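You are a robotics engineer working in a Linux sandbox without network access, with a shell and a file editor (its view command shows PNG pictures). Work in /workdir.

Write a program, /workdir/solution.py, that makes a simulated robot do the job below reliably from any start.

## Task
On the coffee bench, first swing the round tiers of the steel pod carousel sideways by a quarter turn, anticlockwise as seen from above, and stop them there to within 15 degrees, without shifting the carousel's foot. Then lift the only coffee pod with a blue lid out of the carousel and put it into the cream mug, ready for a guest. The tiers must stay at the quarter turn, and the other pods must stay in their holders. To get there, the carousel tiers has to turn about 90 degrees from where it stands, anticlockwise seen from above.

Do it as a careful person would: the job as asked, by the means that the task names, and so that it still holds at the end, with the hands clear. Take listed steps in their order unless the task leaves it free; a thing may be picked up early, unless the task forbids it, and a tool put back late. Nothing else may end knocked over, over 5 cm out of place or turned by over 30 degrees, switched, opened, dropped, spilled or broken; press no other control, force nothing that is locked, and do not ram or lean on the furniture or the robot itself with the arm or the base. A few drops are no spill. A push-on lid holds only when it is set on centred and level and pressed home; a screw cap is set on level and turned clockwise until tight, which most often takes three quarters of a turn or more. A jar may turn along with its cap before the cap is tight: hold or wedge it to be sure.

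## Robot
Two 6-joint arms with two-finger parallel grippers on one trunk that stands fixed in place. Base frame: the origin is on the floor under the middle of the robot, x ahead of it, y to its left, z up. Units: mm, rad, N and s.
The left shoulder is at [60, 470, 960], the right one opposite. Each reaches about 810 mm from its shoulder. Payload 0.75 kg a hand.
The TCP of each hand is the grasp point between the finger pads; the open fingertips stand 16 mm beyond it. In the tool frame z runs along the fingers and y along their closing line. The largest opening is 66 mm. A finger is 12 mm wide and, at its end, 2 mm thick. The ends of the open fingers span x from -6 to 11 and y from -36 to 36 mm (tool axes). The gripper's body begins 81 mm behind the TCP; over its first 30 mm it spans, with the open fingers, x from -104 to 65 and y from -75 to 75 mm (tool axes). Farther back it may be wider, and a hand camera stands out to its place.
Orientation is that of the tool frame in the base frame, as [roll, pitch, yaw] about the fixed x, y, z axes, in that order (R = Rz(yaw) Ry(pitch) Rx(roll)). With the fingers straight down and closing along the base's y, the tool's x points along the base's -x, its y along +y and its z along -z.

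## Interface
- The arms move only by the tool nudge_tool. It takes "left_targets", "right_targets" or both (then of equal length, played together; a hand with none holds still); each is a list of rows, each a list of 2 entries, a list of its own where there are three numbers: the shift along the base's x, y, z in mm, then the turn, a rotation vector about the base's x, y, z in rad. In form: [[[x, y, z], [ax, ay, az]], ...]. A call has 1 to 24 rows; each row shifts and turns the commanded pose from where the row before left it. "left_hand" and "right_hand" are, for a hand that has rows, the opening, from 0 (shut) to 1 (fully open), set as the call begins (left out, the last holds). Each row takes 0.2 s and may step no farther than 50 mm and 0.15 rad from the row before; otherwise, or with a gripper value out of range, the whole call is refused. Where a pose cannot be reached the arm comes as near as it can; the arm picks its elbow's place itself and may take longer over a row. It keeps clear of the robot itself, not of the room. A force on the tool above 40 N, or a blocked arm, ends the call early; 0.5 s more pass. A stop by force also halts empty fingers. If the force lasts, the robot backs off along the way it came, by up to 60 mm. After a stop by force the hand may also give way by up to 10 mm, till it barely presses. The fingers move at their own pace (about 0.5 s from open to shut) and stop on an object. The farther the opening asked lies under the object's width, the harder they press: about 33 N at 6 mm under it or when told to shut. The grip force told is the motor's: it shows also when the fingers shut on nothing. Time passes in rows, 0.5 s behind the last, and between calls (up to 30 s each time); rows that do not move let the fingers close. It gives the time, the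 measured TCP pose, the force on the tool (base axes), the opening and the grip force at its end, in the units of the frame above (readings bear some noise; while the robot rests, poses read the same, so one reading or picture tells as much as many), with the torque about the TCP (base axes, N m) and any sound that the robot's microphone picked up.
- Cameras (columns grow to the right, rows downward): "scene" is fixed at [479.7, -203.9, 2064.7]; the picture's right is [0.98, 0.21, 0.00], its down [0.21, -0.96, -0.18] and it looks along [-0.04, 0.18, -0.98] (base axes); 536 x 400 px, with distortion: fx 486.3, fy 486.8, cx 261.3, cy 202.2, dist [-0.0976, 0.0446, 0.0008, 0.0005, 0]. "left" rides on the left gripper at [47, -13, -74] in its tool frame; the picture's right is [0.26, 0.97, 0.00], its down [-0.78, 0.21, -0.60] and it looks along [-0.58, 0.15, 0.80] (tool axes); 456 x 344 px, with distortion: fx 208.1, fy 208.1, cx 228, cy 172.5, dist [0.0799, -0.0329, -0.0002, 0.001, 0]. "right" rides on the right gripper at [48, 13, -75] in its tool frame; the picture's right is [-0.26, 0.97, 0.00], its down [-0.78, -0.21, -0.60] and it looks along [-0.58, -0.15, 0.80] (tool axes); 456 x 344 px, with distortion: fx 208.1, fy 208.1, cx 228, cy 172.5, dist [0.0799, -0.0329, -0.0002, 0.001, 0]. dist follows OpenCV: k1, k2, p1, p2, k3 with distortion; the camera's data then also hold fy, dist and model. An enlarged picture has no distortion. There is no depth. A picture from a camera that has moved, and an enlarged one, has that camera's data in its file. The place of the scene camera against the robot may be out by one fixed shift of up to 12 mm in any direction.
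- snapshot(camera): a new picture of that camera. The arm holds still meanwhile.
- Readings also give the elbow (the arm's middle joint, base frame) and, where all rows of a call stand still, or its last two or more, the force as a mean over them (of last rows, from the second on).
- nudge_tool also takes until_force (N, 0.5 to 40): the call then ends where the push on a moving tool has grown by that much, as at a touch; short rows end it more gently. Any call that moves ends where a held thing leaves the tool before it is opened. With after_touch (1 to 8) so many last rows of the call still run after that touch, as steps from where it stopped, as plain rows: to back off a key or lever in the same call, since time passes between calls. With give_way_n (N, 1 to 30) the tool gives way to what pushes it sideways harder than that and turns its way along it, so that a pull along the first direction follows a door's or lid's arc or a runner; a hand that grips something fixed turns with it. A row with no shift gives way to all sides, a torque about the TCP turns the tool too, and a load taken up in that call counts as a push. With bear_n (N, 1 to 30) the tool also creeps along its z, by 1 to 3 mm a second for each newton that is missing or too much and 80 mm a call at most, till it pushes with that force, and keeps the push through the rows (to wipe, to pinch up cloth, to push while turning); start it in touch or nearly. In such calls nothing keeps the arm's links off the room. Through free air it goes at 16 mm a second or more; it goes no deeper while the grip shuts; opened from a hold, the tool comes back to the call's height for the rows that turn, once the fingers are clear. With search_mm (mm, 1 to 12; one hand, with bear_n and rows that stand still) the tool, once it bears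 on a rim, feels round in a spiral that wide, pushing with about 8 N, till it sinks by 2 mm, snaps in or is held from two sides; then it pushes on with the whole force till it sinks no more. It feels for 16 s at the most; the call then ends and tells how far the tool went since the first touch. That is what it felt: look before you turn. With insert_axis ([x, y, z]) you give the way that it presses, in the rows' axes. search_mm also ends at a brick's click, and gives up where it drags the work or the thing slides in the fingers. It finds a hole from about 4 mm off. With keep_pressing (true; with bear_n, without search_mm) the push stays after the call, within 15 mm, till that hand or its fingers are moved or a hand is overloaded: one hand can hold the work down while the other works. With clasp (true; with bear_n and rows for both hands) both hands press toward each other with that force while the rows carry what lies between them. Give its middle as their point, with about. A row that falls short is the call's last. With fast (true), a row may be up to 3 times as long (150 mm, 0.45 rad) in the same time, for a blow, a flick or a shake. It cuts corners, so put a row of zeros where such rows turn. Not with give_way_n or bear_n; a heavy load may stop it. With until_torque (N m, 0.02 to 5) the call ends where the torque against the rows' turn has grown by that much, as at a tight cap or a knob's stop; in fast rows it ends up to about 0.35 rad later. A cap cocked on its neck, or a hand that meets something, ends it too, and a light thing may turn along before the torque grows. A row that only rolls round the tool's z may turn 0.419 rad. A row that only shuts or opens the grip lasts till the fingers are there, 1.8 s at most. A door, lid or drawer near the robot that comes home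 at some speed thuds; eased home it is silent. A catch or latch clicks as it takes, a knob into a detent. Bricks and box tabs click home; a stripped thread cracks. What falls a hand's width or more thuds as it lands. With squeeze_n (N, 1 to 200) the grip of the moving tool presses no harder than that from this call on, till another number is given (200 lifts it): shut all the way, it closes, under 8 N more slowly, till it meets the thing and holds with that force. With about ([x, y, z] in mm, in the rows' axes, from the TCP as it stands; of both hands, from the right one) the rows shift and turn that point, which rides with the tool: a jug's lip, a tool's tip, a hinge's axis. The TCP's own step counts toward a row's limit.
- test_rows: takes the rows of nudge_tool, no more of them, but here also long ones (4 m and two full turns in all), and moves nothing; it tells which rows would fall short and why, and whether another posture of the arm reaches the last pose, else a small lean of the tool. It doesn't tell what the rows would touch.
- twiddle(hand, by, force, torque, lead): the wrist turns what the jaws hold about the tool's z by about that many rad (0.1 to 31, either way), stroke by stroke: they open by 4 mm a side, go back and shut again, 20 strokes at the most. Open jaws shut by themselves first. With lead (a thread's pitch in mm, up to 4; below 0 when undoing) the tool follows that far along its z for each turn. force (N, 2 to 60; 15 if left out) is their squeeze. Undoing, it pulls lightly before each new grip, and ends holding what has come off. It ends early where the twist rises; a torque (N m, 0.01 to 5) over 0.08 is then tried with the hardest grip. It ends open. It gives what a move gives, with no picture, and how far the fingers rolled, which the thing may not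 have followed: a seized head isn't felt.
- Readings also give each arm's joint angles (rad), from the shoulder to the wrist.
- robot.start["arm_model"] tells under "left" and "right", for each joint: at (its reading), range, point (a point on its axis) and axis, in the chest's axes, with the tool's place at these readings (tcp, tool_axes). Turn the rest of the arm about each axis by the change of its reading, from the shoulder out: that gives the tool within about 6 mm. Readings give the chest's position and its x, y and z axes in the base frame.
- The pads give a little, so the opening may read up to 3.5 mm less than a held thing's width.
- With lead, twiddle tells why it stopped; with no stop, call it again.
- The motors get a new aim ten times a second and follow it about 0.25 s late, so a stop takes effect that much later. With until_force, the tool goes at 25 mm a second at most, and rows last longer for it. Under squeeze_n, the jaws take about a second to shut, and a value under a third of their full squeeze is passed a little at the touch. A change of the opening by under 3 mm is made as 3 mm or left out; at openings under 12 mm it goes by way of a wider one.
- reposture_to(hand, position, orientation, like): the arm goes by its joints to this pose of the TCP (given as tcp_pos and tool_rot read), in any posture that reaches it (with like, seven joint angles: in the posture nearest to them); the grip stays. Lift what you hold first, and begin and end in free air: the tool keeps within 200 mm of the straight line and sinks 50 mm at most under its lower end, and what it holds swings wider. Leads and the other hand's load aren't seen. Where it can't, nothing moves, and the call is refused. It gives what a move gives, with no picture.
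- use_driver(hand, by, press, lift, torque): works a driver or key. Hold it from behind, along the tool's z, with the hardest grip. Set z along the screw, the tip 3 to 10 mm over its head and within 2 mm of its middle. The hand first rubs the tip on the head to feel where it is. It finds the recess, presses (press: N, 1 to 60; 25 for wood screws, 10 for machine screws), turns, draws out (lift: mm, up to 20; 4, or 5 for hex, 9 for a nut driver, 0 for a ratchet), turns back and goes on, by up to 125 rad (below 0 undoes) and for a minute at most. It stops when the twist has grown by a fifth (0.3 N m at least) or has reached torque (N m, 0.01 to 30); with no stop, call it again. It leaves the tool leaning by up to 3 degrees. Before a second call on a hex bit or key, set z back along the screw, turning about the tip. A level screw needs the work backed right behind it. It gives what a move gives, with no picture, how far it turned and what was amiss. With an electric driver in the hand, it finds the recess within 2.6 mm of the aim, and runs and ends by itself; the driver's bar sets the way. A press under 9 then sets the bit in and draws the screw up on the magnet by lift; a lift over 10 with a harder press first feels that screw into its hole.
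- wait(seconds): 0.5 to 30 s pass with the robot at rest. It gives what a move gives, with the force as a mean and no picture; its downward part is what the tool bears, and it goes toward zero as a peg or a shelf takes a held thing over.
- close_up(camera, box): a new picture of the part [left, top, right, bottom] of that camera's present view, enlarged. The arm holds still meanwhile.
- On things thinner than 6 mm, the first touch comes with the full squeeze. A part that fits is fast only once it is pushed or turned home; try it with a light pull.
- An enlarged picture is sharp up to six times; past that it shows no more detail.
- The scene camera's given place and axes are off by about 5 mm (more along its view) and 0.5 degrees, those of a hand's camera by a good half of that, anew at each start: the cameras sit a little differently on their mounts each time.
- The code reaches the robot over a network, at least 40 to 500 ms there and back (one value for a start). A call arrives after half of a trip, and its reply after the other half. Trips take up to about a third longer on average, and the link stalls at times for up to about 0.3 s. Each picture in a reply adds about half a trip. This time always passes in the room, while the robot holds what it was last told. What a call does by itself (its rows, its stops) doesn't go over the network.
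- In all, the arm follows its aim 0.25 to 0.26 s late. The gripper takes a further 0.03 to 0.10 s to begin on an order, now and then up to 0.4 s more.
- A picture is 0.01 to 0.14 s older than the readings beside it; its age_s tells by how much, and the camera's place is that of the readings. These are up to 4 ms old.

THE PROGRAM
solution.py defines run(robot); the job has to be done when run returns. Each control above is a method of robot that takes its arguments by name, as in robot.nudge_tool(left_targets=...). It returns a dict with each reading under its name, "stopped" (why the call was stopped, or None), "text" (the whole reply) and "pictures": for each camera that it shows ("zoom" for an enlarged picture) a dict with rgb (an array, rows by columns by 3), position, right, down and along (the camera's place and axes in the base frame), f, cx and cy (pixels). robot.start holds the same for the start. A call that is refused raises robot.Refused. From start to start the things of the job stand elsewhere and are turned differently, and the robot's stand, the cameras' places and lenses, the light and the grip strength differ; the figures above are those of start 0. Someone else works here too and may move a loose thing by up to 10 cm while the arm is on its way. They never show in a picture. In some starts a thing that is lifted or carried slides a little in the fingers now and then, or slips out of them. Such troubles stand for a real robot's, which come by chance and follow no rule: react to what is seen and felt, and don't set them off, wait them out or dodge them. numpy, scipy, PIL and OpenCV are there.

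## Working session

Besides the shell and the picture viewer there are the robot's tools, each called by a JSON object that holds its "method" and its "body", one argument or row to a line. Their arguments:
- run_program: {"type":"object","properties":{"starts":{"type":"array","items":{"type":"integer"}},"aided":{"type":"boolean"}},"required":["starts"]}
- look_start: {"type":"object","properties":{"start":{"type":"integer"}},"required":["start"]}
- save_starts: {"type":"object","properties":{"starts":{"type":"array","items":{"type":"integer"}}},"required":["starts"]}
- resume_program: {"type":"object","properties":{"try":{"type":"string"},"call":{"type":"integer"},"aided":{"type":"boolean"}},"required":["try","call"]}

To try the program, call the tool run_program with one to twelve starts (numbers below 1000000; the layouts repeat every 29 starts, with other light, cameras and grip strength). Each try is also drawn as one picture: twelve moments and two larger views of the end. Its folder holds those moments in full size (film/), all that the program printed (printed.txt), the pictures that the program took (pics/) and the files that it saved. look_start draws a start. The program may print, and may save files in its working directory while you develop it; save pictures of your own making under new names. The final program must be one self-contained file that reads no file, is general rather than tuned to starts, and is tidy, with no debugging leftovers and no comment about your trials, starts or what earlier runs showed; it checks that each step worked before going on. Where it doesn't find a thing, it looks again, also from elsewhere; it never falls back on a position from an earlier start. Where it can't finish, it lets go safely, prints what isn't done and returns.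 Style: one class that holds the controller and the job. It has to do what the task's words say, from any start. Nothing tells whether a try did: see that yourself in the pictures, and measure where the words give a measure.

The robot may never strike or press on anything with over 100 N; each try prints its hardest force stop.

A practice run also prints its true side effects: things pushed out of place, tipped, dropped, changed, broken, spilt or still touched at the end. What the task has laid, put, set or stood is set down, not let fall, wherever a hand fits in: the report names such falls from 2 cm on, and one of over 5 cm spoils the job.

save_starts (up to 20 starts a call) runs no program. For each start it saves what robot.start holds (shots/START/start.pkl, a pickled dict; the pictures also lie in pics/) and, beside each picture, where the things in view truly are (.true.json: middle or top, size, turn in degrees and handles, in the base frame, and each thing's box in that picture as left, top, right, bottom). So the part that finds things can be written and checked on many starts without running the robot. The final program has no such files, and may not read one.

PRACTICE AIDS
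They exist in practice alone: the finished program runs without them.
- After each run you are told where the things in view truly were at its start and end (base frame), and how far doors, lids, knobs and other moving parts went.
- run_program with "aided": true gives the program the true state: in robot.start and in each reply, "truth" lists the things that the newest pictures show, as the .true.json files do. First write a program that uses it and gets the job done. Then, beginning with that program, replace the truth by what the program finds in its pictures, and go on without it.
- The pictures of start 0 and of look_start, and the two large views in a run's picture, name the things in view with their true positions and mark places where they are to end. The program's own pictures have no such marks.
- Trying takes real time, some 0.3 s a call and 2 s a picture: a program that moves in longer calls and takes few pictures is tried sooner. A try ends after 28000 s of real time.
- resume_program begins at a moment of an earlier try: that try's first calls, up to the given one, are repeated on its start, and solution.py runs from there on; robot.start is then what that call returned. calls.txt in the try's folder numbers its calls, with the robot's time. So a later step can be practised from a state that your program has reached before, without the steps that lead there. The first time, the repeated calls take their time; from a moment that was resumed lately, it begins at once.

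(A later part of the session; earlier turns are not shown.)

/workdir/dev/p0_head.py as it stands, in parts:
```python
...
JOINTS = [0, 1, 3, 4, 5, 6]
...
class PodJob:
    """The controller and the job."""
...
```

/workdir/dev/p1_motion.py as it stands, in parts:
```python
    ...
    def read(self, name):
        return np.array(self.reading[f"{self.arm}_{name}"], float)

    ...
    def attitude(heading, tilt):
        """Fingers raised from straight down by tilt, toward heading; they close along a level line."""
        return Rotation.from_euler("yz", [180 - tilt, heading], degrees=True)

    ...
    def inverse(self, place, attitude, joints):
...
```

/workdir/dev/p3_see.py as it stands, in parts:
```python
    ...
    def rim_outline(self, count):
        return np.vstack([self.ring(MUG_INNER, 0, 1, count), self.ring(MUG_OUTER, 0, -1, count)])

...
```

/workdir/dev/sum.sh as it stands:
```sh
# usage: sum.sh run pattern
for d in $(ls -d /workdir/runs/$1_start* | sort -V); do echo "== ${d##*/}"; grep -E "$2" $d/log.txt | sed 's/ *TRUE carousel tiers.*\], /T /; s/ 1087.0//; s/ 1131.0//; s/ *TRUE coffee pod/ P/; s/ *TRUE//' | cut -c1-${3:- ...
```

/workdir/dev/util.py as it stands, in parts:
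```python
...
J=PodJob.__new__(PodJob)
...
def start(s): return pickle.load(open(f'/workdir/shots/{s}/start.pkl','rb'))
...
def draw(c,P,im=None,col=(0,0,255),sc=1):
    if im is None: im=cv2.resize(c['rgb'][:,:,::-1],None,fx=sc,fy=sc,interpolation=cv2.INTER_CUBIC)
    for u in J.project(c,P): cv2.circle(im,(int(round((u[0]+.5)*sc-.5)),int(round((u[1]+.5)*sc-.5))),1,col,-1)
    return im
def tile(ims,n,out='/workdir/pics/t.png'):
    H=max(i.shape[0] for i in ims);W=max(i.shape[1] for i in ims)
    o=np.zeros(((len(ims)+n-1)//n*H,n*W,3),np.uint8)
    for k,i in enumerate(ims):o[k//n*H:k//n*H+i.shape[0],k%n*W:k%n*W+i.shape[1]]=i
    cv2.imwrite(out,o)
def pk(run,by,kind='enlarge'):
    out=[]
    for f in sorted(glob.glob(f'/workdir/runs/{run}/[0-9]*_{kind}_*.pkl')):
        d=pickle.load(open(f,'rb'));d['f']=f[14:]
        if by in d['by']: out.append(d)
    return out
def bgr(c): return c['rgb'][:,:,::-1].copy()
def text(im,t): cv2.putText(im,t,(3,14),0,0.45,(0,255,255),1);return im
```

{"method": "run_program", "body": {
  "starts": [2,4,5,8,10,13,16,19],
  "aided": true
}}

```text
start 2: the program ran to its end; ended at 107 s after 80 calls; force stops 0; side effects: none; picture: runs/011_start2/film.png
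truly, at the start (base frame, mm): carousel tiers middle [570.0, 65.0, 1019.0], turned to 0.0 degrees (shut 0.0, open 360.0); coffee pod middle [600.0, 111.0, 1109.0], turned -30.0 degrees; mug middle [464.0, -101.0, 977.0], turned -163.0 degrees; toaster cancel button middle [460.0, -515.0, 968.0], slid to -0.0 (shut 0.0, open 2.0); toaster browning dial middle [457.0, -575.0, 968.0], turned to 100.0 degrees (shut 0.0, open 250.0); sugar packet dish middle [500.0, 435.0, 960.0], turned -90.0 degrees; brass weight middle [450.0, -340.0, 955.0], turned -90.0 degrees; sugar packet middle [500.0, 435.0, 948.0], turned -82.0 degrees; toaster lever middle [565.0, -545.0, 1053.0], slid to -0.0 (shut 0.0, open 76.0); brewer lid middle [519.0, 265.0, 1205.0], turned to -0.0 degrees (shut 0.0, open 80.0); toaster middle [582.0, -545.0, 1025.0], turned -90.0 degrees; pod coffee brewer middle [590.0, 265.0, 1076.0], turned -90.0 degrees; dark roast pouch middle [680.0, 435.0, 1065.0], turned -80.0 degrees; painted glass bowl middle [620.0, -290.0, 993.0], turned -90.0 degrees; brewer water tank middle [681.0, 265.0, 1132.0], turned -90.0 degrees
truly, at the end (base frame, mm): carousel tiers middle [570.0, 65.0, 1019.0], turned to 91.6 degrees (shut 0.0, open 360.0); coffee pod middle [476.0, -90.0, 959.0], turned 30.0 degrees; mug middle [464.0, -101.0, 977.0], turned -163.0 degrees; toaster cancel button middle [460.0, -515.0, 968.0], slid to -0.0 (shut 0.0, open 2.0); brewer lid middle [519.0, 265.0, 1205.0], turned to -0.0 degrees (shut 0.0, open 80.0); toaster browning dial middle [457.0, -575.0, 968.0], turned to 100.0 degrees (shut 0.0, open 250.0); coffee pod middle [541.0, 112.0, 977.0], turned 122.0 degrees; coffee pod middle [544.0, 17.0, 977.0], turned -118.0 degrees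; brass weight middle [450.0, -340.0, 955.0], turned -90.0 degrees; toaster lever middle [565.0, -545.0, 1053.0], slid to -0.0 (shut 0.0, open 76.0); syrup pump middle [604.0, -65.0, 1276.0], slid to -0.0 (shut 0.0, open 20.0); coffee pod middle [596.0, 113.0, 977.0], turned 62.0 degrees; pod carousel middle [570.0, 65.0, 1037.0], turned -90.0 degrees; toaster middle [582.0, -545.0, 1025.0], turned -90.0 degrees; coffee pod middle [599.0, 18.0, 977.0], turned -58.0 degrees; syrup bottle middle [620.0, -65.0, 1077.0], turned -90.0 degrees
truly, parts that move: carousel tiers turns from 0 (shut) to 360 (open) degrees: 0 at the start, 0 to 91.6 on the way, 91.6 at the end; toaster cancel button slides from 0 (shut) to 2 (open) mm: -0 at the start, -0 to -0 on the way, -0 at the end; toaster browning dial turns from 0 (shut) to 250 (open) degrees: 100 at the start, 100 to 100 on the way, 100 at the end; toaster lever slides from 0 (shut) to 76 (open) mm: -0 at the start, -0 to -0 on the way, -0 at the end; brewer lid turns from 0 (shut) to 80 (open) degrees: -0 at the start, -0 to -0 on the way, -0 at the end; syrup pump slides from 0 (shut) to 20 (open) mm: -0 at the start, -0 to -0 on the way, -0 at the end

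start 4: the program ran to its end; ended at 94 s after 71 calls; force stops 0; side effects: none; picture: runs/011_start4/film.png
truly, at the start (base frame, mm): carousel tiers middle [520.0, 115.0, 1019.0], turned to 0.0 degrees (shut 0.0, open 360.0); coffee pod middle [550.0, 161.0, 1109.0], turned -30.0 degrees; mug middle [393.0, -119.0, 977.0], turned -106.0 degrees; large cup button middle [413.0, 270.0, 1158.0], slid to -0.0 (shut 0.0, open 3.0); brewer lid middle [469.0, 315.0, 1205.0], turned to -0.0 degrees (shut 0.0, open 80.0); toaster cancel button middle [410.0, -465.0, 968.0], slid to -0.0 (shut 0.0, open 2.0); toaster browning dial middle [407.0, -525.0, 968.0], turned to 100.0 degrees (shut 0.0, open 250.0); toaster lever middle [515.0, -495.0, 1053.0], slid to -0.0 (shut 0.0, open 76.0); toaster middle [532.0, -495.0, 1025.0], turned -90.0 degrees; coffee pod middle [472.0, 142.0, 977.0], turned 150.0 degrees; brass weight middle [400.0, -290.0, 955.0], turned -90.0 degrees; coffee pod middle [472.0, 87.0, 977.0], turned -150.0 degrees; pod coffee brewer middle [540.0, 315.0, 1076.0], turned -90.0 degrees; syrup pump middle [554.0, -15.0, 1276.0], slid to -0.0 (shut 0.0, open 20.0); coffee pod middle [520.0, 60.0, 977.0], turned -90.0 degrees; pod carousel middle [520.0, 115.0, 1037.0], turned -90.0 degrees
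truly, at the end (base frame, mm): carousel tiers middle [520.0, 115.0, 1019.0], turned to 91.7 degrees (shut 0.0, open 360.0); coffee pod middle [398.0, -97.0, 959.0], turned -18.0 degrees; mug middle [393.0, -119.0, 977.0], turned -106.0 degrees; toaster cancel button middle [410.0, -465.0, 968.0], slid to -0.0 (shut 0.0, open 2.0); toaster browning dial middle [407.0, -525.0, 968.0], turned to 100.0 degrees (shut 0.0, open 250.0); toaster lever middle [515.0, -495.0, 1053.0], slid to -0.0 (shut 0.0, open 76.0); toaster middle [532.0, -495.0, 1025.0], turned -90.0 degrees; brewer lid middle [469.0, 315.0, 1205.0], turned to -0.0 degrees (shut 0.0, open 80.0); brass weight middle [400.0, -290.0, 955.0], turned -90.0 degrees; coffee pod middle [491.0, 162.0, 977.0], turned 122.0 degrees; coffee pod middle [494.0, 66.0, 977.0], turned -118.0 degrees; syrup pump middle [554.0, -15.0, 1276.0], slid to -0.0 (shut 0.0, open 20.0); pod carousel middle [520.0, 115.0, 1037.0], turned -90.0 degrees; coffee pod middle [546.0, 163.0, 977.0], turned 62.0 degrees; coffee pod middle [549.0, 68.0, 977.0], turned -58.0 degrees; syrup bottle middle [570.0, -15.0, 1077.0], turned -90.0 degrees
truly, parts that move: carousel tiers turns from 0 (shut) to 360 (open) degrees: 0 at the start, 0 to 91.7 on the way, 91.7 at the end; large cup button slides from 0 (shut) to 3 (open) mm: -0 at the start, -0 to -0 on the way, -0 at the end; brewer lid turns from 0 (shut) to 80 (open) degrees: -0 at the start, -0 to -0 on the way, -0 at the end; toaster cancel button slides from 0 (shut) to 2 (open) mm: -0 at the start, -0 to -0 on the way, -0 at the end; toaster browning dial turns from 0 (shut) to 250 (open) degrees: 100 at the start, 100 to 100 on the way, 100 at the end; toaster lever slides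 from 0 (shut) to 76 (open) mm: -0 at the start, -0 to -0 on the way, -0 at the end; syrup pump slides from 0 (shut) to 20 (open) mm: -0 at the start, -0 to -0 on the way, -0 at the end

start 5: the program ran to its end; ended at 97 s after 69 calls; force stops 0; side effects: none; picture: runs/011_start5/film.png
truly, at the start (base frame, mm): carousel tiers middle [520.0, 115.0, 1019.0], turned to 0.0 degrees (shut 0.0, open 360.0); coffee pod middle [550.0, 161.0, 1109.0], turned -30.0 degrees; mug middle [388.0, -115.0, 977.0], turned -100.0 degrees; large cup button middle [413.0, 270.0, 1158.0], slid to -0.0 (shut 0.0, open 3.0); brewer lid middle [469.0, 315.0, 1205.0], turned to -0.0 degrees (shut 0.0, open 80.0); toaster cancel button middle [410.0, -465.0, 968.0], slid to -0.0 (shut 0.0, open 2.0); toaster browning dial middle [407.0, -525.0, 968.0], turned to 100.0 degrees (shut 0.0, open 250.0); toaster lever middle [515.0, -495.0, 1053.0], slid to -0.0 (shut 0.0, open 76.0); toaster middle [532.0, -495.0, 1025.0], turned -90.0 degrees; brass weight middle [400.0, -290.0, 955.0], turned -90.0 degrees; coffee pod middle [472.0, 142.0, 977.0], turned 150.0 degrees; coffee pod middle [472.0, 87.0, 977.0], turned -150.0 degrees; pod coffee brewer middle [540.0, 315.0, 1076.0], turned -90.0 degrees; syrup pump middle [554.0, -15.0, 1276.0], slid to -0.0 (shut 0.0, open 20.0); coffee pod middle [520.0, 60.0, 977.0], turned -90.0 degrees; pod carousel middle [520.0, 115.0, 1037.0], turned -90.0 degrees
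truly, at the end (base frame, mm): carousel tiers middle [520.0, 115.0, 1019.0], turned to 91.0 degrees (shut 0.0, open 360.0); coffee pod middle [393.0, -105.0, 959.0], turned -22.0 degrees; mug middle [388.0, -115.0, 977.0], turned -100.0 degrees; toaster cancel button middle [410.0, -465.0, 968.0], slid to -0.0 (shut 0.0, open 2.0); toaster browning dial middle [407.0, -525.0, 968.0], turned to 100.0 degrees (shut 0.0, open 250.0); toaster lever middle [515.0, -495.0, 1053.0], slid to -0.0 (shut 0.0, open 76.0); toaster middle [532.0, -495.0, 1025.0], turned -90.0 degrees; brewer lid middle [469.0, 315.0, 1205.0], turned to -0.0 degrees (shut 0.0, open 80.0); brass weight middle [400.0, -290.0, 955.0], turned -90.0 degrees; coffee pod middle [492.0, 162.0, 977.0], turned 121.0 degrees; coffee pod middle [493.0, 67.0, 977.0], turned -119.0 degrees; syrup pump middle [554.0, -15.0, 1276.0], slid to -0.0 (shut 0.0, open 20.0); coffee pod middle [547.0, 163.0, 977.0], turned 61.0 degrees; pod carousel middle [520.0, 115.0, 1037.0], turned -90.0 degrees; coffee pod middle [548.0, 68.0, 977.0], turned -59.0 degrees; syrup bottle middle [570.0, -15.0, 1077.0], turned -90.0 degrees
truly, parts that move: carousel tiers turns from 0 (shut) to 360 (open) degrees: 0 at the start, 0 to 91.1 on the way, 91 at the end; large cup button slides from 0 (shut) to 3 (open) mm: -0 at the start, -0 to -0 on the way, -0 at the end; brewer lid turns from 0 (shut) to 80 (open) degrees: -0 at the start, -0 to -0 on the way, -0 at the end; toaster cancel button slides from 0 (shut) to 2 (open) mm: -0 at the start, -0 to -0 on the way, -0 at the end; toaster browning dial turns from 0 (shut) to 250 (open) degrees: 100 at the start, 100 to 100 on the way, 100 at the end; toaster lever slides from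 0 (shut) to 76 (open) mm: -0 at the start, -0 to -0 on the way, -0 at the end; syrup pump slides from 0 (shut) to 20 (open) mm: -0 at the start, -0 to -0 on the way, -0 at the end

start 8: the program ran to its end; ended at 116 s after 82 calls; force stops 0; side effects: none; picture: runs/011_start8/film.png
truly, at the start (base frame, mm): carousel tiers middle [520.0, 115.0, 1019.0], turned to 0.0 degrees (shut 0.0, open 360.0); coffee pod middle [550.0, 161.0, 1109.0], turned -30.0 degrees; mug middle [383.0, -108.0, 977.0], turned 68.0 degrees; large cup button middle [413.0, 270.0, 1158.0], slid to -0.0 (shut 0.0, open 3.0); brewer lid middle [469.0, 315.0, 1205.0], turned to -0.0 degrees (shut 0.0, open 80.0); toaster cancel button middle [410.0, -465.0, 968.0], slid to -0.0 (shut 0.0, open 2.0); toaster browning dial middle [407.0, -525.0, 968.0], turned to 100.0 degrees (shut 0.0, open 250.0); toaster lever middle [515.0, -495.0, 1053.0], slid to -0.0 (shut 0.0, open 76.0); toaster middle [532.0, -495.0, 1025.0], turned -90.0 degrees; brass weight middle [400.0, -290.0, 955.0], turned -90.0 degrees; coffee pod middle [472.0, 142.0, 977.0], turned 150.0 degrees; coffee pod middle [472.0, 87.0, 977.0], turned -150.0 degrees; pod coffee brewer middle [540.0, 315.0, 1076.0], turned -90.0 degrees; syrup pump middle [554.0, -15.0, 1276.0], slid to -0.0 (shut 0.0, open 20.0); coffee pod middle [520.0, 60.0, 977.0], turned -90.0 degrees; brewer water tank middle [631.0, 315.0, 1132.0], turned -90.0 degrees
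truly, at the end (base frame, mm): carousel tiers middle [520.0, 115.0, 1019.0], turned to 91.7 degrees (shut 0.0, open 360.0); coffee pod middle [377.0, -131.0, 959.0], turned 103.0 degrees; mug middle [383.0, -108.0, 977.0], turned 68.0 degrees; toaster cancel button middle [410.0, -465.0, 968.0], slid to -0.0 (shut 0.0, open 2.0); toaster browning dial middle [407.0, -525.0, 968.0], turned to 100.0 degrees (shut 0.0, open 250.0); toaster lever middle [515.0, -495.0, 1053.0], slid to -0.0 (shut 0.0, open 76.0); brewer lid middle [469.0, 315.0, 1205.0], turned to -0.0 degrees (shut 0.0, open 80.0); toaster middle [532.0, -495.0, 1025.0], turned -90.0 degrees; coffee pod middle [491.0, 162.0, 977.0], turned 122.0 degrees; coffee pod middle [494.0, 67.0, 977.0], turned -118.0 degrees; brass weight middle [400.0, -290.0, 955.0], turned -90.0 degrees; syrup pump middle [554.0, -15.0, 1276.0], slid to -0.0 (shut 0.0, open 20.0); coffee pod middle [546.0, 163.0, 977.0], turned 62.0 degrees; pod carousel middle [520.0, 115.0, 1037.0], turned -90.0 degrees; coffee pod middle [549.0, 68.0, 977.0], turned -58.0 degrees; pod coffee brewer middle [540.0, 315.0, 1076.0], turned -90.0 degrees
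truly, parts that move: carousel tiers turns from 0 (shut) to 360 (open) degrees: 0 at the start, 0 to 91.7 on the way, 91.7 at the end; large cup button slides from 0 (shut) to 3 (open) mm: -0 at the start, -0 to -0 on the way, -0 at the end; brewer lid turns from 0 (shut) to 80 (open) degrees: -0 at the start, -0 to -0 on the way, -0 at the end; toaster cancel button slides from 0 (shut) to 2 (open) mm: -0 at the start, -0 to -0 on the way, -0 at the end; toaster browning dial turns from 0 (shut) to 250 (open) degrees: 100 at the start, 100 to 100 on the way, 100 at the end; toaster lever slides from 0 (shut) to 76 (open) mm: -0 at the start, -0 to -0 on the way, -0 at the end; syrup pump slides from 0 (shut) to 20 (open) mm: -0 at the start, -0 to -0 on the way, -0 at the end

start 10: the program crashed; ended at 42 s after 36 calls; force stops 0; side effects: pod was dragged, not carried; picture: runs/011_start10/film.png
truly, at the start (base frame, mm): carousel tiers middle [520.0, 115.0, 1019.0], turned to 0.0 degrees (shut 0.0, open 360.0); coffee pod middle [550.0, 161.0, 1109.0], turned -30.0 degrees; mug middle [421.0, -55.0, 977.0], turned 93.0 degrees; large cup button middle [413.0, 270.0, 1158.0], slid to -0.0 (shut 0.0, open 3.0); brewer lid middle [469.0, 315.0, 1205.0], turned to -0.0 degrees (shut 0.0, open 80.0); toaster cancel button middle [410.0, -465.0, 968.0], slid to -0.0 (shut 0.0, open 2.0); toaster browning dial middle [407.0, -525.0, 968.0], turned to 100.0 degrees (shut 0.0, open 250.0); toaster lever middle [515.0, -495.0, 1053.0], slid to -0.0 (shut 0.0, open 76.0); toaster middle [532.0, -495.0, 1025.0], turned -90.0 degrees; brass weight middle [400.0, -290.0, 955.0], turned -90.0 degrees; coffee pod middle [472.0, 142.0, 977.0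], turned 150.0 degrees; coffee pod middle [472.0, 87.0, 977.0], turned -150.0 degrees; pod coffee brewer middle [540.0, 315.0, 1076.0], turned -90.0 degrees; syrup pump middle [554.0, -15.0, 1276.0], slid to -0.0 (shut 0.0, open 20.0); coffee pod middle [520.0, 60.0, 977.0], turned -90.0 degrees; pod carousel middle [520.0, 115.0, 1037.0], turned -90.0 degrees
truly, at the end (base frame, mm): carousel tiers middle [520.0, 115.0, 1019.0], turned to 88.9 degrees (shut 0.0, open 360.0); coffee pod middle [474.0, 146.0, 1109.0], turned 59.0 degrees; mug middle [421.0, -55.0, 977.0], turned 93.0 degrees; large cup button middle [413.0, 270.0, 1158.0], slid to -0.0 (shut 0.0, open 3.0); toaster cancel button middle [410.0, -465.0, 968.0], slid to -0.0 (shut 0.0, open 2.0); toaster browning dial middle [407.0, -525.0, 968.0], turned to 100.0 degrees (shut 0.0, open 250.0); toaster lever middle [515.0, -495.0, 1053.0], slid to -0.0 (shut 0.0, open 76.0); brewer lid middle [469.0, 315.0, 1205.0], turned to -0.0 degrees (shut 0.0, open 80.0); toaster middle [532.0, -495.0, 1025.0], turned -90.0 degrees; coffee pod middle [493.0, 163.0, 977.0], turned 119.0 degrees; brass weight middle [400.0, -290.0, 955.0], turned -90.0 degrees; coffee pod middle [492.0, 68.0, 977.0], turned -121.0 degrees; pod carousel middle [520.0, 115.0, 1037.0], turned -90.0 degrees; coffee pod middle [548.0, 162.0, 977.0], turned 59.0 degrees; syrup pump middle [554.0, -15.0, 1276.0], slid to -0.0 (shut 0.0, open 20.0); coffee pod middle [547.0, 67.0, 977.0], turned -61.0 degrees
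truly, parts that move: carousel tiers turns from 0 (shut) to 360 (open) degrees: 0 at the start, 0 to 88.9 on the way, 88.9 at the end; large cup button slides from 0 (shut) to 3 (open) mm: -0 at the start, -0 to -0 on the way, -0 at the end; brewer lid turns from 0 (shut) to 80 (open) degrees: -0 at the start, -0 to -0 on the way, -0 at the end; toaster cancel button slides from 0 (shut) to 2 (open) mm: -0 at the start, -0 to -0 on the way, -0 at the end; toaster browning dial turns from 0 (shut) to 250 (open) degrees: 100 at the start, 100 to 100 on the way, 100 at the end; toaster lever slides from 0 (shut) to 76 (open) mm: -0 at the start, -0 to -0 on the way, -0 at the end; syrup pump slides from 0 (shut) to 20 (open) mm: -0 at the start, -0 to -0 on the way, -0 at the end
Traceback (most recent call last):
  File "solution.py", line 637, in run
    try: job.work()
         ~~~~~~~~^^
  File "solution.py", line 572, in work
    rim = self.seek(self.find_mug, "the mug")
  File "solution.py", line 351, in seek
    self.park()
    ~~~~~~~~~^^
  File "solution.py", line 443, in park
    self.move(self.shoulder() + [180, 0, 250], self.attitude(0, 0), speed=200, within=25)
    ~~~~~~~~~^^^^^^^^^^^^^^^^^^^^^^^^^^^^^^^^^^^^^^^^^^^^^^^^^^^^^^^^^^^^^^^^^^^^^^^^^^^^
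  File "solution.py", line 145, in move
    self.glide(place, attitude, speed)
    ~~~~~~~~~~^^^^^^^^^^^^^^^^^^^^^^^^
  File "solution.py", line 137, in glide
    return self.follow([(start + (place - start) * t, Rotation.from_rotvec(swing * t) * turned)
           ~~~~~~~~~~~^^^^^^^^^^^^^^^^^^^^^^^^^^^^^^^^^^^^^^^^^^^^^^^^^^^^^^^^^^^^^^^^^^^^^^^^^
  File "solution.py", line 125, in follow
    self.reading = self.robot.nudge_tool(**{f"{self.arm}_targets": rows[first:first + 24]}, **options)
                   ~~~~~~~~~~~~~~~~~~~~~^^^^^^^^^^^^^^^^^^^^^^^^^^^^^^^^^^^^^^^^^^^^^^^^^^^^^^^^^^^^^^
  File "solution.py", line 609, in f
    r = getattr(s._r, k)(**a); s.n += 1
Refused: row 1 steps farther than a row can; nothing moved

start 13: the program ran to its end; ended at 147 s after 89 calls; force stops 0; side effects: none; picture: runs/011_start13/film.png
truly, at the start (base frame, mm): carousel tiers middle [520.0, 15.0, 1019.0], turned to 0.0 degrees (shut 0.0, open 360.0); coffee pod middle [550.0, 61.0, 1109.0], turned -30.0 degrees; mug middle [383.0, -138.0, 977.0], turned -150.0 degrees; toaster cancel button middle [410.0, -565.0, 968.0], slid to -0.0 (shut 0.0, open 2.0); small cup button middle [413.0, 260.0, 1158.0], slid to -0.0 (shut 0.0, open 3.0); brass weight middle [400.0, -390.0, 955.0], turned -90.0 degrees; sugar packet dish middle [450.0, 385.0, 960.0], turned -90.0 degrees; toaster lever middle [515.0, -595.0, 1053.0], slid to -0.0 (shut 0.0, open 76.0); sugar packet middle [450.0, 385.0, 948.0], turned -82.0 degrees; toaster middle [532.0, -595.0, 1025.0], turned -90.0 degrees; brewer lid middle [469.0, 215.0, 1205.0], turned to -0.0 degrees (shut 0.0, open 80.0); painted glass bowl middle [570.0, -340.0, 993.0], turned -90.0 degrees;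 dark roast pouch middle [630.0, 385.0, 1065.0], turned -80.0 degrees; pod coffee brewer middle [540.0, 215.0, 1076.0], turned -90.0 degrees; brewer water tank middle [631.0, 215.0, 1132.0], turned -90.0 degrees
truly, at the end (base frame, mm): carousel tiers middle [520.0, 15.0, 1019.0], turned to 89.0 degrees (shut 0.0, open 360.0); coffee pod middle [394.0, -137.0, 959.0], turned 69.0 degrees; mug middle [384.0, -138.0, 977.0], turned -150.0 degrees; small cup button middle [413.0, 260.0, 1158.0], slid to -0.0 (shut 0.0, open 3.0); large cup button middle [413.0, 170.0, 1158.0], slid to -0.0 (shut 0.0, open 3.0); sugar packet dish middle [450.0, 385.0, 960.0], turned -90.0 degrees; sugar packet middle [450.0, 385.0, 948.0], turned -82.0 degrees; coffee pod middle [492.0, -32.0, 977.0], turned -121.0 degrees; coffee pod middle [493.0, 63.0, 977.0], turned 119.0 degrees; brewer lid middle [469.0, 215.0, 1205.0], turned to -0.0 degrees (shut 0.0, open 80.0); syrup pump middle [554.0, -115.0, 1276.0], slid to -0.0 (shut 0.0, open 20.0); coffee pod middle [547.0, -33.0, 977.0], turned -61.0 degrees; syrup bottle middle [570.0, -115.0, 1077.0], turned -90.0 degrees; pod carousel middle [520.0, 15.0, 1037.0], turned -90.0 degrees; coffee pod middle [548.0, 62.0, 977.0], turned 59.0 degrees; coffee pod middle [575.0, 14.0, 977.0], turned -1.0 degrees
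truly, parts that move: carousel tiers turns from 0 (shut) to 360 (open) degrees: 0 at the start, 0 to 89 on the way, 89 at the end; toaster cancel button slides from 0 (shut) to 2 (open) mm: -0 at the start, -0 to -0 on the way, -0 at the end; small cup button slides from 0 (shut) to 3 (open) mm: -0 at the start, -0 to -0 on the way, -0 at the end; toaster lever slides from 0 (shut) to 76 (open) mm: -0 at the start, -0 to -0 on the way, -0 at the end; brewer lid turns from 0 (shut) to 80 (open) degrees: -0 at the start, -0 to -0 on the way, -0 at the end; syrup pump slides from 0 (shut) to 20 (open) mm: -0 at the start, -0 to -0 on the way, -0 at the end; large cup button slides from 0 (shut) to 3 (open) mm: -0 at the start, -0 to -0 on the way, -0 at the end

start 16: the program crashed; ended at 1 s after 2 calls; force stops 0; side effects: none; picture: runs/011_start16/film.png
truly, at the start (base frame, mm): carousel tiers middle [570.0, 65.0, 1019.0], turned to 0.0 degrees (shut 0.0, open 360.0); coffee pod middle [600.0, 111.0, 1109.0], turned -30.0 degrees; mug middle [458.0, -82.0, 977.0], turned -19.0 degrees; large cup button middle [463.0, 220.0, 1158.0], slid to -0.0 (shut 0.0, open 3.0); toaster cancel button middle [460.0, -515.0, 968.0], slid to -0.0 (shut 0.0, open 2.0); toaster browning dial middle [457.0, -575.0, 968.0], turned to 100.0 degrees (shut 0.0, open 250.0); small cup button middle [463.0, 310.0, 1158.0], slid to -0.0 (shut 0.0, open 3.0); toaster lever middle [565.0, -545.0, 1053.0], slid to -0.0 (shut 0.0, open 76.0); brewer lid middle [519.0, 265.0, 1205.0], turned to -0.0 degrees (shut 0.0, open 80.0); toaster middle [582.0, -545.0, 1025.0], turned -90.0 degrees; coffee pod middle [522.0, 92.0, 977.0], turned 150.0 degrees; coffee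 pod middle [522.0, 37.0, 977.0], turned -150.0 degrees; painted glass bowl middle [620.0, -290.0, 993.0], turned -90.0 degrees; pod coffee brewer middle [590.0, 265.0, 1076.0], turned -90.0 degrees; syrup pump middle [604.0, -65.0, 1276.0], slid to -0.0 (shut 0.0, open 20.0); coffee pod middle [570.0, 10.0, 977.0], turned -90.0 degrees
truly, at the end (base frame, mm): carousel tiers middle [570.0, 65.0, 1019.0], turned to 0.0 degrees (shut 0.0, open 360.0); coffee pod middle [600.0, 111.0, 1109.0], turned -30.0 degrees; mug middle [458.0, -82.0, 977.0], turned -19.0 degrees; large cup button middle [463.0, 220.0, 1158.0], slid to -0.0 (shut 0.0, open 3.0); toaster cancel button middle [460.0, -515.0, 968.0], slid to -0.0 (shut 0.0, open 2.0); toaster browning dial middle [457.0, -575.0, 968.0], turned to 100.0 degrees (shut 0.0, open 250.0); small cup button middle [463.0, 310.0, 1158.0], slid to -0.0 (shut 0.0, open 3.0); toaster lever middle [565.0, -545.0, 1053.0], slid to -0.0 (shut 0.0, open 76.0); brewer lid middle [519.0, 265.0, 1205.0], turned to -0.0 degrees (shut 0.0, open 80.0); toaster middle [582.0, -545.0, 1025.0], turned -90.0 degrees; coffee pod middle [522.0, 92.0, 977.0], turned 150.0 degrees; coffee pod middle [522.0, 37.0, 977.0], turned -150.0 degrees; painted glass bowl middle [620.0, -290.0, 993.0], turned -90.0 degrees; pod coffee brewer middle [590.0, 265.0, 1076.0], turned -90.0 degrees; syrup pump middle [604.0, -65.0, 1276.0], slid to -0.0 (shut 0.0, open 20.0); coffee pod middle [570.0, 10.0, 977.0], turned -90.0 degrees
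truly, parts that move: carousel tiers turns from 0 (shut) to 360 (open) degrees: 0 at the start, 0 to 0 on the way, 0 at the end; large cup button slides from 0 (shut) to 3 (open) mm: -0 at the start, -0 to -0 on the way, -0 at the end; toaster cancel button slides from 0 (shut) to 2 (open) mm: -0 at the start, -0 to -0 on the way, -0 at the end; toaster browning dial turns from 0 (shut) to 250 (open) degrees: 100 at the start, 100 to 100 on the way, 100 at the end; small cup button slides from 0 (shut) to 3 (open) mm: -0 at the start, -0 to -0 on the way, -0 at the end; toaster lever slides from 0 (shut) to 76 (open) mm: -0 at the start, -0 to -0 on the way, -0 at the end; brewer lid turns from 0 (shut) to 80 (open) degrees: -0 at the start, -0 to -0 on the way, -0 at the end; syrup pump slides from 0 (shut) to 20 (open) mm: -0 at the start, -0 to -0 on the way, -0 at the end
Traceback (most recent call last):
  File "solution.py", line 637, in run
    try: job.work()
         ~~~~~~~~^^
  File "solution.py", line 571, in work
    lid = self.turn_tiers()
  File "solution.py", line 500, in turn_tiers
    if not self.survey(lid):
           ~~~~~~~~~~~^^^^^
  File "solution.py", line 460, in survey
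    self.set_opening(FULL_OPENING)
    ~~~~~~~~~~~~~~~~^^^^^^^^^^^^^^
  File "solution.py", line 153, in set_opening
    self.follow([self.aim[self.arm]], squeeze_n=squeeze,
    ~~~~~~~~~~~^^^^^^^^^^^^^^^^^^^^^^^^^^^^^^^^^^^^^^^^^
  File "solution.py", line 108, in follow
    joints = anchor = self.inverse(*self.aim[self.arm], self.read("joint angles")[JOINTS])
                      ~~~~~~~~~~~~^^^^^^^^^^^^^^^^^^^^^^^^^^^^^^^^^^^^^^^^^^^^^^^^^^^^^^^^
  File "solution.py", line 103, in inverse
    raise self.Trouble(f"the {self.arm} arm cannot reach {np.round(place)}")
<run_path>.PodJob.Trouble: the left arm cannot reach [ 245.  156. 1214.]

start 19: the program crashed; ended at 64 s after 39 calls; force stops 0; side effects: pod was dragged, not carried; picture: runs/011_start19/film.png
truly, at the start (base frame, mm): carousel tiers middle [620.0, 65.0, 1019.0], turned to 0.0 degrees (shut 0.0, open 360.0); coffee pod middle [650.0, 111.0, 1109.0], turned -30.0 degrees; mug middle [487.0, -119.0, 977.0], turned 115.0 degrees; toaster cancel button middle [510.0, -515.0, 968.0], slid to -0.0 (shut 0.0, open 2.0); toaster browning dial middle [507.0, -575.0, 968.0], turned to 100.0 degrees (shut 0.0, open 250.0); brass weight middle [500.0, -340.0, 955.0], turned -90.0 degrees; sugar packet dish middle [550.0, 435.0, 960.0], turned -90.0 degrees; sugar packet middle [550.0, 435.0, 948.0], turned -82.0 degrees; toaster lever middle [615.0, -545.0, 1053.0], slid to -0.0 (shut 0.0, open 76.0); brewer lid middle [569.0, 265.0, 1205.0], turned to -0.0 degrees (shut 0.0, open 80.0); toaster middle [632.0, -545.0, 1025.0], turned -90.0 degrees; pod coffee brewer middle [640.0, 265.0, 1076.0], turned -90.0 degrees; painted glass bowl middle [670.0, -290.0, 993.0], turned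 -90.0 degrees
truly, at the end (base frame, mm): carousel tiers middle [620.0, 65.0, 1019.0], turned to 91.8 degrees (shut 0.0, open 360.0); coffee pod middle [573.0, 93.0, 1109.0], turned 62.0 degrees; mug middle [487.0, -119.0, 977.0], turned 115.0 degrees; brewer lid middle [569.0, 265.0, 1205.0], turned to -0.0 degrees (shut 0.0, open 80.0); coffee pod middle [591.0, 112.0, 977.0], turned 122.0 degrees; toaster cancel button middle [510.0, -515.0, 968.0], slid to -0.0 (shut 0.0, open 2.0); coffee pod middle [594.0, 16.0, 977.0], turned -118.0 degrees; toaster browning dial middle [507.0, -575.0, 968.0], turned to 100.0 degrees (shut 0.0, open 250.0); brass weight middle [500.0, -340.0, 955.0], turned -90.0 degrees; syrup pump middle [654.0, -65.0, 1276.0], slid to -0.0 (shut 0.0, open 20.0); coffee pod middle [646.0, 114.0, 977.0], turned 62.0 degrees; pod carousel middle [620.0, 65.0, 1037.0], turned -90.0 degrees; coffee pod middle [649.0, 18.0, 977.0], turned -58.0 degrees; toaster lever middle [615.0, -545.0, 1053.0], slid to -0.0 (shut 0.0, open 76.0); pod coffee brewer middle [640.0, 265.0, 1076.0], turned -90.0 degrees; coffee pod middle [675.0, 67.0, 977.0], turned 2.0 degrees
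truly, parts that move: carousel tiers turns from 0 (shut) to 360 (open) degrees: 0 at the start, 0 to 91.8 on the way, 91.8 at the end; toaster cancel button slides from 0 (shut) to 2 (open) mm: -0 at the start, -0 to -0 on the way, -0 at the end; toaster browning dial turns from 0 (shut) to 250 (open) degrees: 100 at the start, 100 to 100 on the way, 100 at the end; toaster lever slides from 0 (shut) to 76 (open) mm: -0 at the start, -0 to -0 on the way, -0 at the end; brewer lid turns from 0 (shut) to 80 (open) degrees: -0 at the start, -0 to -0 on the way, -0 at the end; syrup pump slides from 0 (shut) to 20 (open) mm: -0 at the start, -0 to -0 on the way, -0 at the end
Traceback (most recent call last):
  File "solution.py", line 637, in run
    try: job.work()
         ~~~~~~~~^^
  File "solution.py", line 575, in work
    offset = self.visit(rim, tilt)
  File "solution.py", line 545, in visit
    self.move(goal - back * ahead + up * UP, attitude, within=5)
    ~~~~~~~~~^^^^^^^^^^^^^^^^^^^^^^^^^^^^^^^^^^^^^^^^^^^^^^^^^^^
  File "solution.py", line 145, in move
    self.glide(place, attitude, speed)
    ~~~~~~~~~~^^^^^^^^^^^^^^^^^^^^^^^^
  File "solution.py", line 137, in glide
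    return self.follow([(start + (place - start) * t, Rotation.from_rotvec(swing * t) * turned)
           ~~~~~~~~~~~^^^^^^^^^^^^^^^^^^^^^^^^^^^^^^^^^^^^^^^^^^^^^^^^^^^^^^^^^^^^^^^^^^^^^^^^^
  File "solution.py", line 113, in follow
    joints = self.inverse(place, attitude, joints)
  File "solution.py", line 103, in inverse
    raise self.Trouble(f"the {self.arm} arm cannot reach {np.round(place)}")
<run_path>.PodJob.Trouble: the left arm cannot reach [ 429.  -46. 1086.]
```

```bash
cd /workdir && sh dev/sum.sh 011 "sight_mug|calib|TRUE pod c" | grep -v "1037.0\], 0)$"; grep -c "TRUE pod c" runs/011*/log.txt | tr '\n' ' '; grep -E "match" runs/011_start10/log.txt | tail -4; python3 - <<'EOF'
import sys;sys.path.insert(0,'/workdir/dev')
from util import *
s=start(16);print(s['left_joint angles'],s['left_tool_rot'],s['arm_model']['left']['range']);print(start(14)['left_joint angles'],start(1)['left_joint angles'])
D=[d for d in pk('011_*','sight_mug')]
import re
ims=[]
for d in D:
    run,n=d['f'].split('/');n=int(n[:3])
    l=[l for l in open(f'runs/{run}/log.txt') if l.startswith(f'#{n} sight_mug')][0]
    p=np.array(re.search(r'\[(.*?)\]',l).group(1).split(),float)
    ims.append(cv2.resize(text(draw(d['cam'],J.rim_outline(32)[:,0]+p),d['f']),None,fx=.6,fy=.6,interpolation=cv2.INTER_AREA))
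ims+=[cv2.resize(bgr(d['cam']),None,fx=.5,fy=.5) for d in pk('011_start10','find_mug')[:3]]
tile(ims,6)
EOF
```

```text
== 011_start2
#7 calibrate_mount -> ([0.3 1.7 14.8] 0.51)
 pod carousel ([570.0, 65.0, 1038.0], 0)
#39 calibrate_mount -> ([1.0 1.5 14.9] 0.46)
#40 sight_mug -> ([486.1 -94.0 1022.6] 0.38) guess err [0.000 0.000 0.000] seen err [-0.2 -4.5 0.5]
#43 sight_mug -> ([479.3 -88.7 1026.1] 0.39) guess err [0.000 0.000 0.000] seen err [-6.8 5.3 3.5]
#73 sight_mug -> ([480.3 -89.4 1026.3] 0.34) guess err [-7.1 2.7 0.9] seen err [-6.1 2.1 1.1]
== 011_start4
#7 calibrate_mount -> ([-2.5 -2.9 16.5] 0.56)
#32 calibrate_mount -> ([-2.3 -2.8 16.6] 0.45)
#33 sight_mug -> ([404.8 -89.7 1032.3] 0.52) guess err [0.000 0.000 0.000] seen err [6.9 2.8 13.9]
#35 sight_mug -> ([402.4 -91.8 1031.8] 0.48) guess err [0.000 0.000 0.000] seen err [-2.4 -2.1 -0.5]
#64 sight_mug -> ([401.8 -93.9 1030.9] 0.32) guess err [0.906 0.522 -0.426] seen err [0.1 -1.4 -1.3]
== 011_start5
#7 calibrate_mount -> ([-6.0 0.1 21.9] 0.64)
#31 calibrate_mount -> ([-6.5 0.4 22.5] 0.56)
#32 sight_mug -> ([399.1 -81.4 1028.1] 0.55) guess err [0.000 0.000 0.000] seen err [7.3 0.4 7.4]
#35 sight_mug -> ([397.3 -85.3 1030.7] 0.52) guess err [0.000 0.000 0.000] seen err [-1.8 -3.8 2.5]
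#62 sight_mug -> ([396.0 -86.0 1031.3] 0.32) guess err [-1.2 -0.4 -0.6] seen err [-2.4 -1.2 0.1]
== 011_start8
#7 calibrate_mount -> ([-1.5 0.4 15.7] 0.51)
#42 calibrate_mount -> ([-0.1 0.8 15.0] 0.43)
#43 sight_mug -> ([370.8 -123.9 1028.7] 0.52) guess err [0.000 0.000 0.000] seen err [-6.6 1.9 -0.5]
#46 sight_mug -> ([370.3 -125.8 1029.6] 0.44) guess err [0.000 0.000 0.000] seen err [-0.5 -1.9 0.8]
#74 sight_mug -> ([369.7 -128.1 1029.4] 0.24) guess err [-1.8 6.2 0.3] seen err [-2.4 3.8 0.2]
== 011_start10
#7 calibrate_mount -> ([0.9 0.3 11.9] 0.55)
#11 calibrate_mount -> ([0.9 0.3 11.9] 0.58)
== 011_start13
#7 calibrate_mount -> ([0.9 -0.3 15.0] 0.36)
#49 calibrate_mount -> ([1.0 -0.5 15.0] 0.38)
#50 sight_mug -> ([398.4 -131.6 1022.8] 0.52) guess err [0.000 0.000 0.000] seen err [-4.8 -3.4 0.8]
#52 sight_mug -> ([396.8 -130.7 1022.3] 0.42) guess err [0.000 0.000 0.000] seen err [-1.7 0.9 -0.5]
#82 sight_mug -> ([397.3 -130.8 1022.9] 0.36) guess err [-4.3 -3.7 -5.2] seen err [-3.8 -3.8 -4.6]
== 011_start16
== 011_start19
#8 calibrate_mount -> ([4.7 0.8 13.8] 0.56)
runs/011_start10/log.txt:1 runs/011_start13/log.txt:1 runs/011_start16/log.txt:0 runs/011_start19/log.txt:1 runs/011_start2/log.txt:3 runs/011_start4/log.txt:1 runs/011_start5/log.txt:1 runs/011_start8/log.txt:1 #32 match -> ([417.5 -74.8 1025.0] 0.30)
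#33 match -> ([273.8 -260.8 1025.0] 0.09)
#34 match -> ([271.8 85.5 1025.0] 0.09)
#35 match -> ([537.2 -18.0 1025.0] 0.14)
[1.038, 0.208, 0.0, 0.75, 0.0, 2.19, 1.037] [3.135, -0.003, -3.141] [[-3.05433, 3.05433], [-1.81514, 1.22173], [0.0, 0.0], [0.03491, 3.10669], [-3.05433, 3.05433], [-1.8326, 2.19911], [-3.05433, 3.05433]]
[1.038, 0.204, 0.0, 0.756, 0.0, 2.19, 1.038] [0.855, 0.099, 0.0, 0.897, 0.002, 2.154, 0.853]
```

View /workdir/pics/t.png

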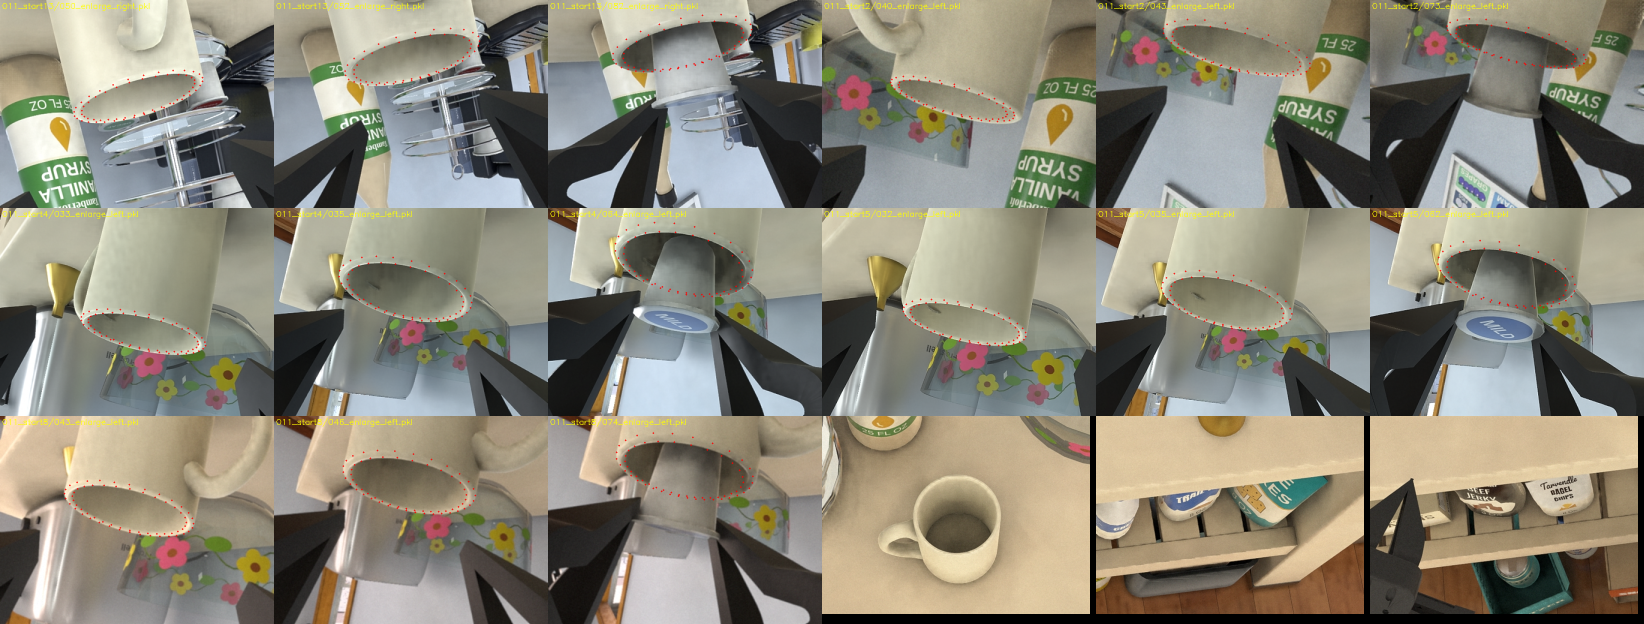

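```bash
cd /workdir && grep -B3 -A3 "1038.0" runs/011_start2/log.txt | cut -c1-110; grep -E "fit_label" runs/011_start10/log.txt; for s in 2 13; do echo "== $s"; awk '/sight_mug/{n++} n==2' runs/011_start$s/log.txt | grep -vE "match|fit_|TRUE mug|find_label" | sed 's/ *TRUE coffee pod/   P/' | cut -c1-110 | tail -n +8 | head -20; done; tail -22 runs/011_start19/log.txt | head -3 | cut -c1-120
python3 - <<'EOF'
import sys,types;sys.path.insert(0,'/workdir/dev')
from util import *
D=[d for d in pk('011_*','pick') if 'sight_lid' not in d['by']]
tile([cv2.resize(text(bgr(d['cam']),d['f']),None,fx=.6,fy=.6,interpolation=cv2.INTER_AREA) for d in D[::2]+pk('011_start10','sight_lid')[:1]+D[1::2]+pk('011_start10','sight_lid')[1:]],6)
j=PodJob(types.SimpleNamespace(start=start(19)))
q=j.read('joint angles')[JOINTS]
for t in np.linspace(0,1,8):
    p=np.array([380,85,1172])*(1-t)+t*np.array([429,-46,1086])
    try:q=j.inverse(p,j.attitude(-20-34*t,70+4*t),q);print(q)
    except Exception as e: print(e)
EOF
```

```text
  #20 t30 l 5 [513.1 80.9 1115.2] e [0.9 1.3 2.0] h-27/t70/r19 F8 w0.0/25 
      TRUE carousel tiers ([570.0, 65.0, 1019.0], 1.6)
      TRUE coffee pod ([598.0, 112.0, 1109.0], 0)
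      TRUE pod carousel ([570.0, 65.0, 1038.0], 0)
  #21 t35 l 22 [534.3 17.0 1115.4] e [-0.8 0.4 2.2] h-27/t70/r19 F20 w0.0/25 
      TRUE carousel tiers ([570.0, 65.0, 1019.0], 48.9)
      TRUE coffee pod ([555.0, 118.0, 1109.0], 0)
#8 fit_label -> ([584.5 177.2 1139.2] [-0.039 -0.066 0.997] 1.01)
#8 fit_label -> ([583.7 176.9 1139.4] [-0.039 -0.067 0.997] 1.00)
#12 fit_label -> ([552.5 165.9 1144.2] [-0.035 -0.013 0.999] 0.24)
== 2
#50 sight_lid -> True offset [-13.8 14.0 -6.1] lean [2.3 -2.3 0.0]
  #51 t73 l 4 [497.1 96.1 1138.9] e [-0.3 0.1 1.2] h3/t66/r-0 F6 w65.7/0 
  #52 t75 l 6 [522.8 98.1 1124.0] e [0.4 0.7 -1.7] h3/t66/r-0 F19 w65.7/0 
  #53 t76 l 1 [523.4 97.4 1125.4] e [0.995 0.045 -0.300] h3/t66/r0 F22 w65.7/0 
  #55 t78 l 1 [523.5 97.2 1125.6] e [1.1 -0.2 -0.1] h3/t66/r0 F11 w46.5/9 
      TRUE carousel tiers ([570.0, 65.0, 1019.0], 91.5)
   P ([523.0, 92.0, 1109.0], 0)
  #56 t79 l 1 [523.5 97.1 1125.6] e [1.1 -0.3 -0.1] h3/t66/r0 F11 w46.5/9 
  #57 t81 l 6 [522.7 96.7 1165.5] e [0.295 -0.655 -0.200] h3/t66/r-0 F25 w46.5/9 
      TRUE carousel tiers ([570.0, 65.0, 1019.0], 91.6)
   P ([522.0, 93.0, 1149.0], 1)
  #59 t83 l 5 [433.3 92.5 1165.7] e [0.772 -0.145 -0.000] h3/t66/r-0 F15 w46.5/9 
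   P ([433.0, 89.0, 1150.0], 0)
  #60 t85 l 4 [342.8 73.3 1172.7] e [-1.5 -1.6 0.7] h3/t66/r-0 F21 w46.5/9 
   P ([343.0, 70.0, 1158.0], 1)
   P ([342.0, 70.0, 1158.0], 1)
#62 find_mug -> [497.2 -103.5 1025.0]
  #63 t88 l 10 [413.9 -35.4 1104.0] e [-3.3 3.0 -2.1] h-39/t66/r0 F19 w46.5/9 
   P ([412.0, -39.0, 1082.0], 3)
  #64 t90 l 7 [479.5 -87.0 1083.6] e [1.6 0.6 -5.3] h-39/t66/r0 F26 w46.5/8 
== 13
#59 sight_lid -> True offset [9.1 4.1 -3.5] lean [0.224 -0.308 -0.000]
  #60 t105 r 4 [455.8 28.2 1141.8] e [-0.3 0.2 1.4] h42/t62/r-0 F8 w65.7/0 
  #61 t107 r 6 [473.8 46.0 1125.2] e [-0.8 1.3 -3.2] h42/t62/r-0 F23 w65.7/0 
  #62 t109 r 2 [475.3 45.0 1125.6] e [0.7 0.3 -2.8] h42/t62/r-0 F16 w65.7/0 
  #63 t110 r 1 [475.6 44.3 1126.3] e [1.0 -0.4 -2.1] h42/t62/r-0 F15 w65.7/0 
  #64 t111 r 1 [474.3 45.3 1126.0] e [-0.3 0.6 -2.4] h42/t62/r0 F16 w65.7/0 
  #65 t112 r 1 [475.2 44.2 1129.8] e [0.6 -0.5 1.4] h42/t62/r-0 F8 w65.7/0 
  #66 t113 r 1 [475.4 44.2 1130.7] e [0.8 -0.5 2.3] h42/t62/r0 F14 w65.7/0 
  #68 t116 r 1 [474.3 45.2 1132.6] e [-0.3 0.5 4.2] h42/t62/r0 F9 w48.4/8 
   P ([475.0, 45.0, 1109.0], 0)
  #69 t117 r 1 [474.3 45.0 1133.0] e [-0.3 0.3 4.6] h42/t62/r0 F10 w48.4/8 
  #70 t119 r 5 [475.7 43.8 1169.9] e [1.1 -0.9 1.5] h42/t62/r0 F27 w48.4/8 
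   P ([476.0, 44.0, 1146.0], 0)
  #72 t122 r 5 [406.2 -17.0 1171.0] e [-1.6 -1.5 2.6] h42/t62/r-0 F14 w48.0/9 
   P ([405.0, -18.0, 1147.0], 1)
  #73 t124 r 5 [271.8 -28.6 1178.3] e [-0.0 0.1 6.3] h42/t62/r-0 F16 w47.1/9 
   P ([270.0, -29.0, 1154.0], 6)
#75 find_mug -> [391.5 -131.0 1025.0]
  #76 t128 r 10 [338.5 -187.4 1106.8] e [-1.7 -0.1 4.5] h45/t62/r0 F13 w47.1/8 
   P ([337.0, -188.0, 1083.0], 7)
  File "solution.py", line 637, in run
    try: job.work()
         ~~~~~~~~^^
[ 1.15 -0.02  1.67 -1.16  0.83  1.33]
[ 1.12  0.01  1.67 -1.18  0.71  1.34]
[ 1.09  0.05  1.67 -1.2   0.59  1.34]
[ 1.06  0.09  1.67 -1.23  0.47  1.34]
[ 1.04  0.14  1.65 -1.26  0.35  1.35]
[ 1.01  0.2   1.62 -1.3   0.23  1.37]
[ 0.98  0.26  1.58 -1.36  0.12  1.39]
[ 0.95  0.33  1.52 -1.61  0.01  1.61]
```

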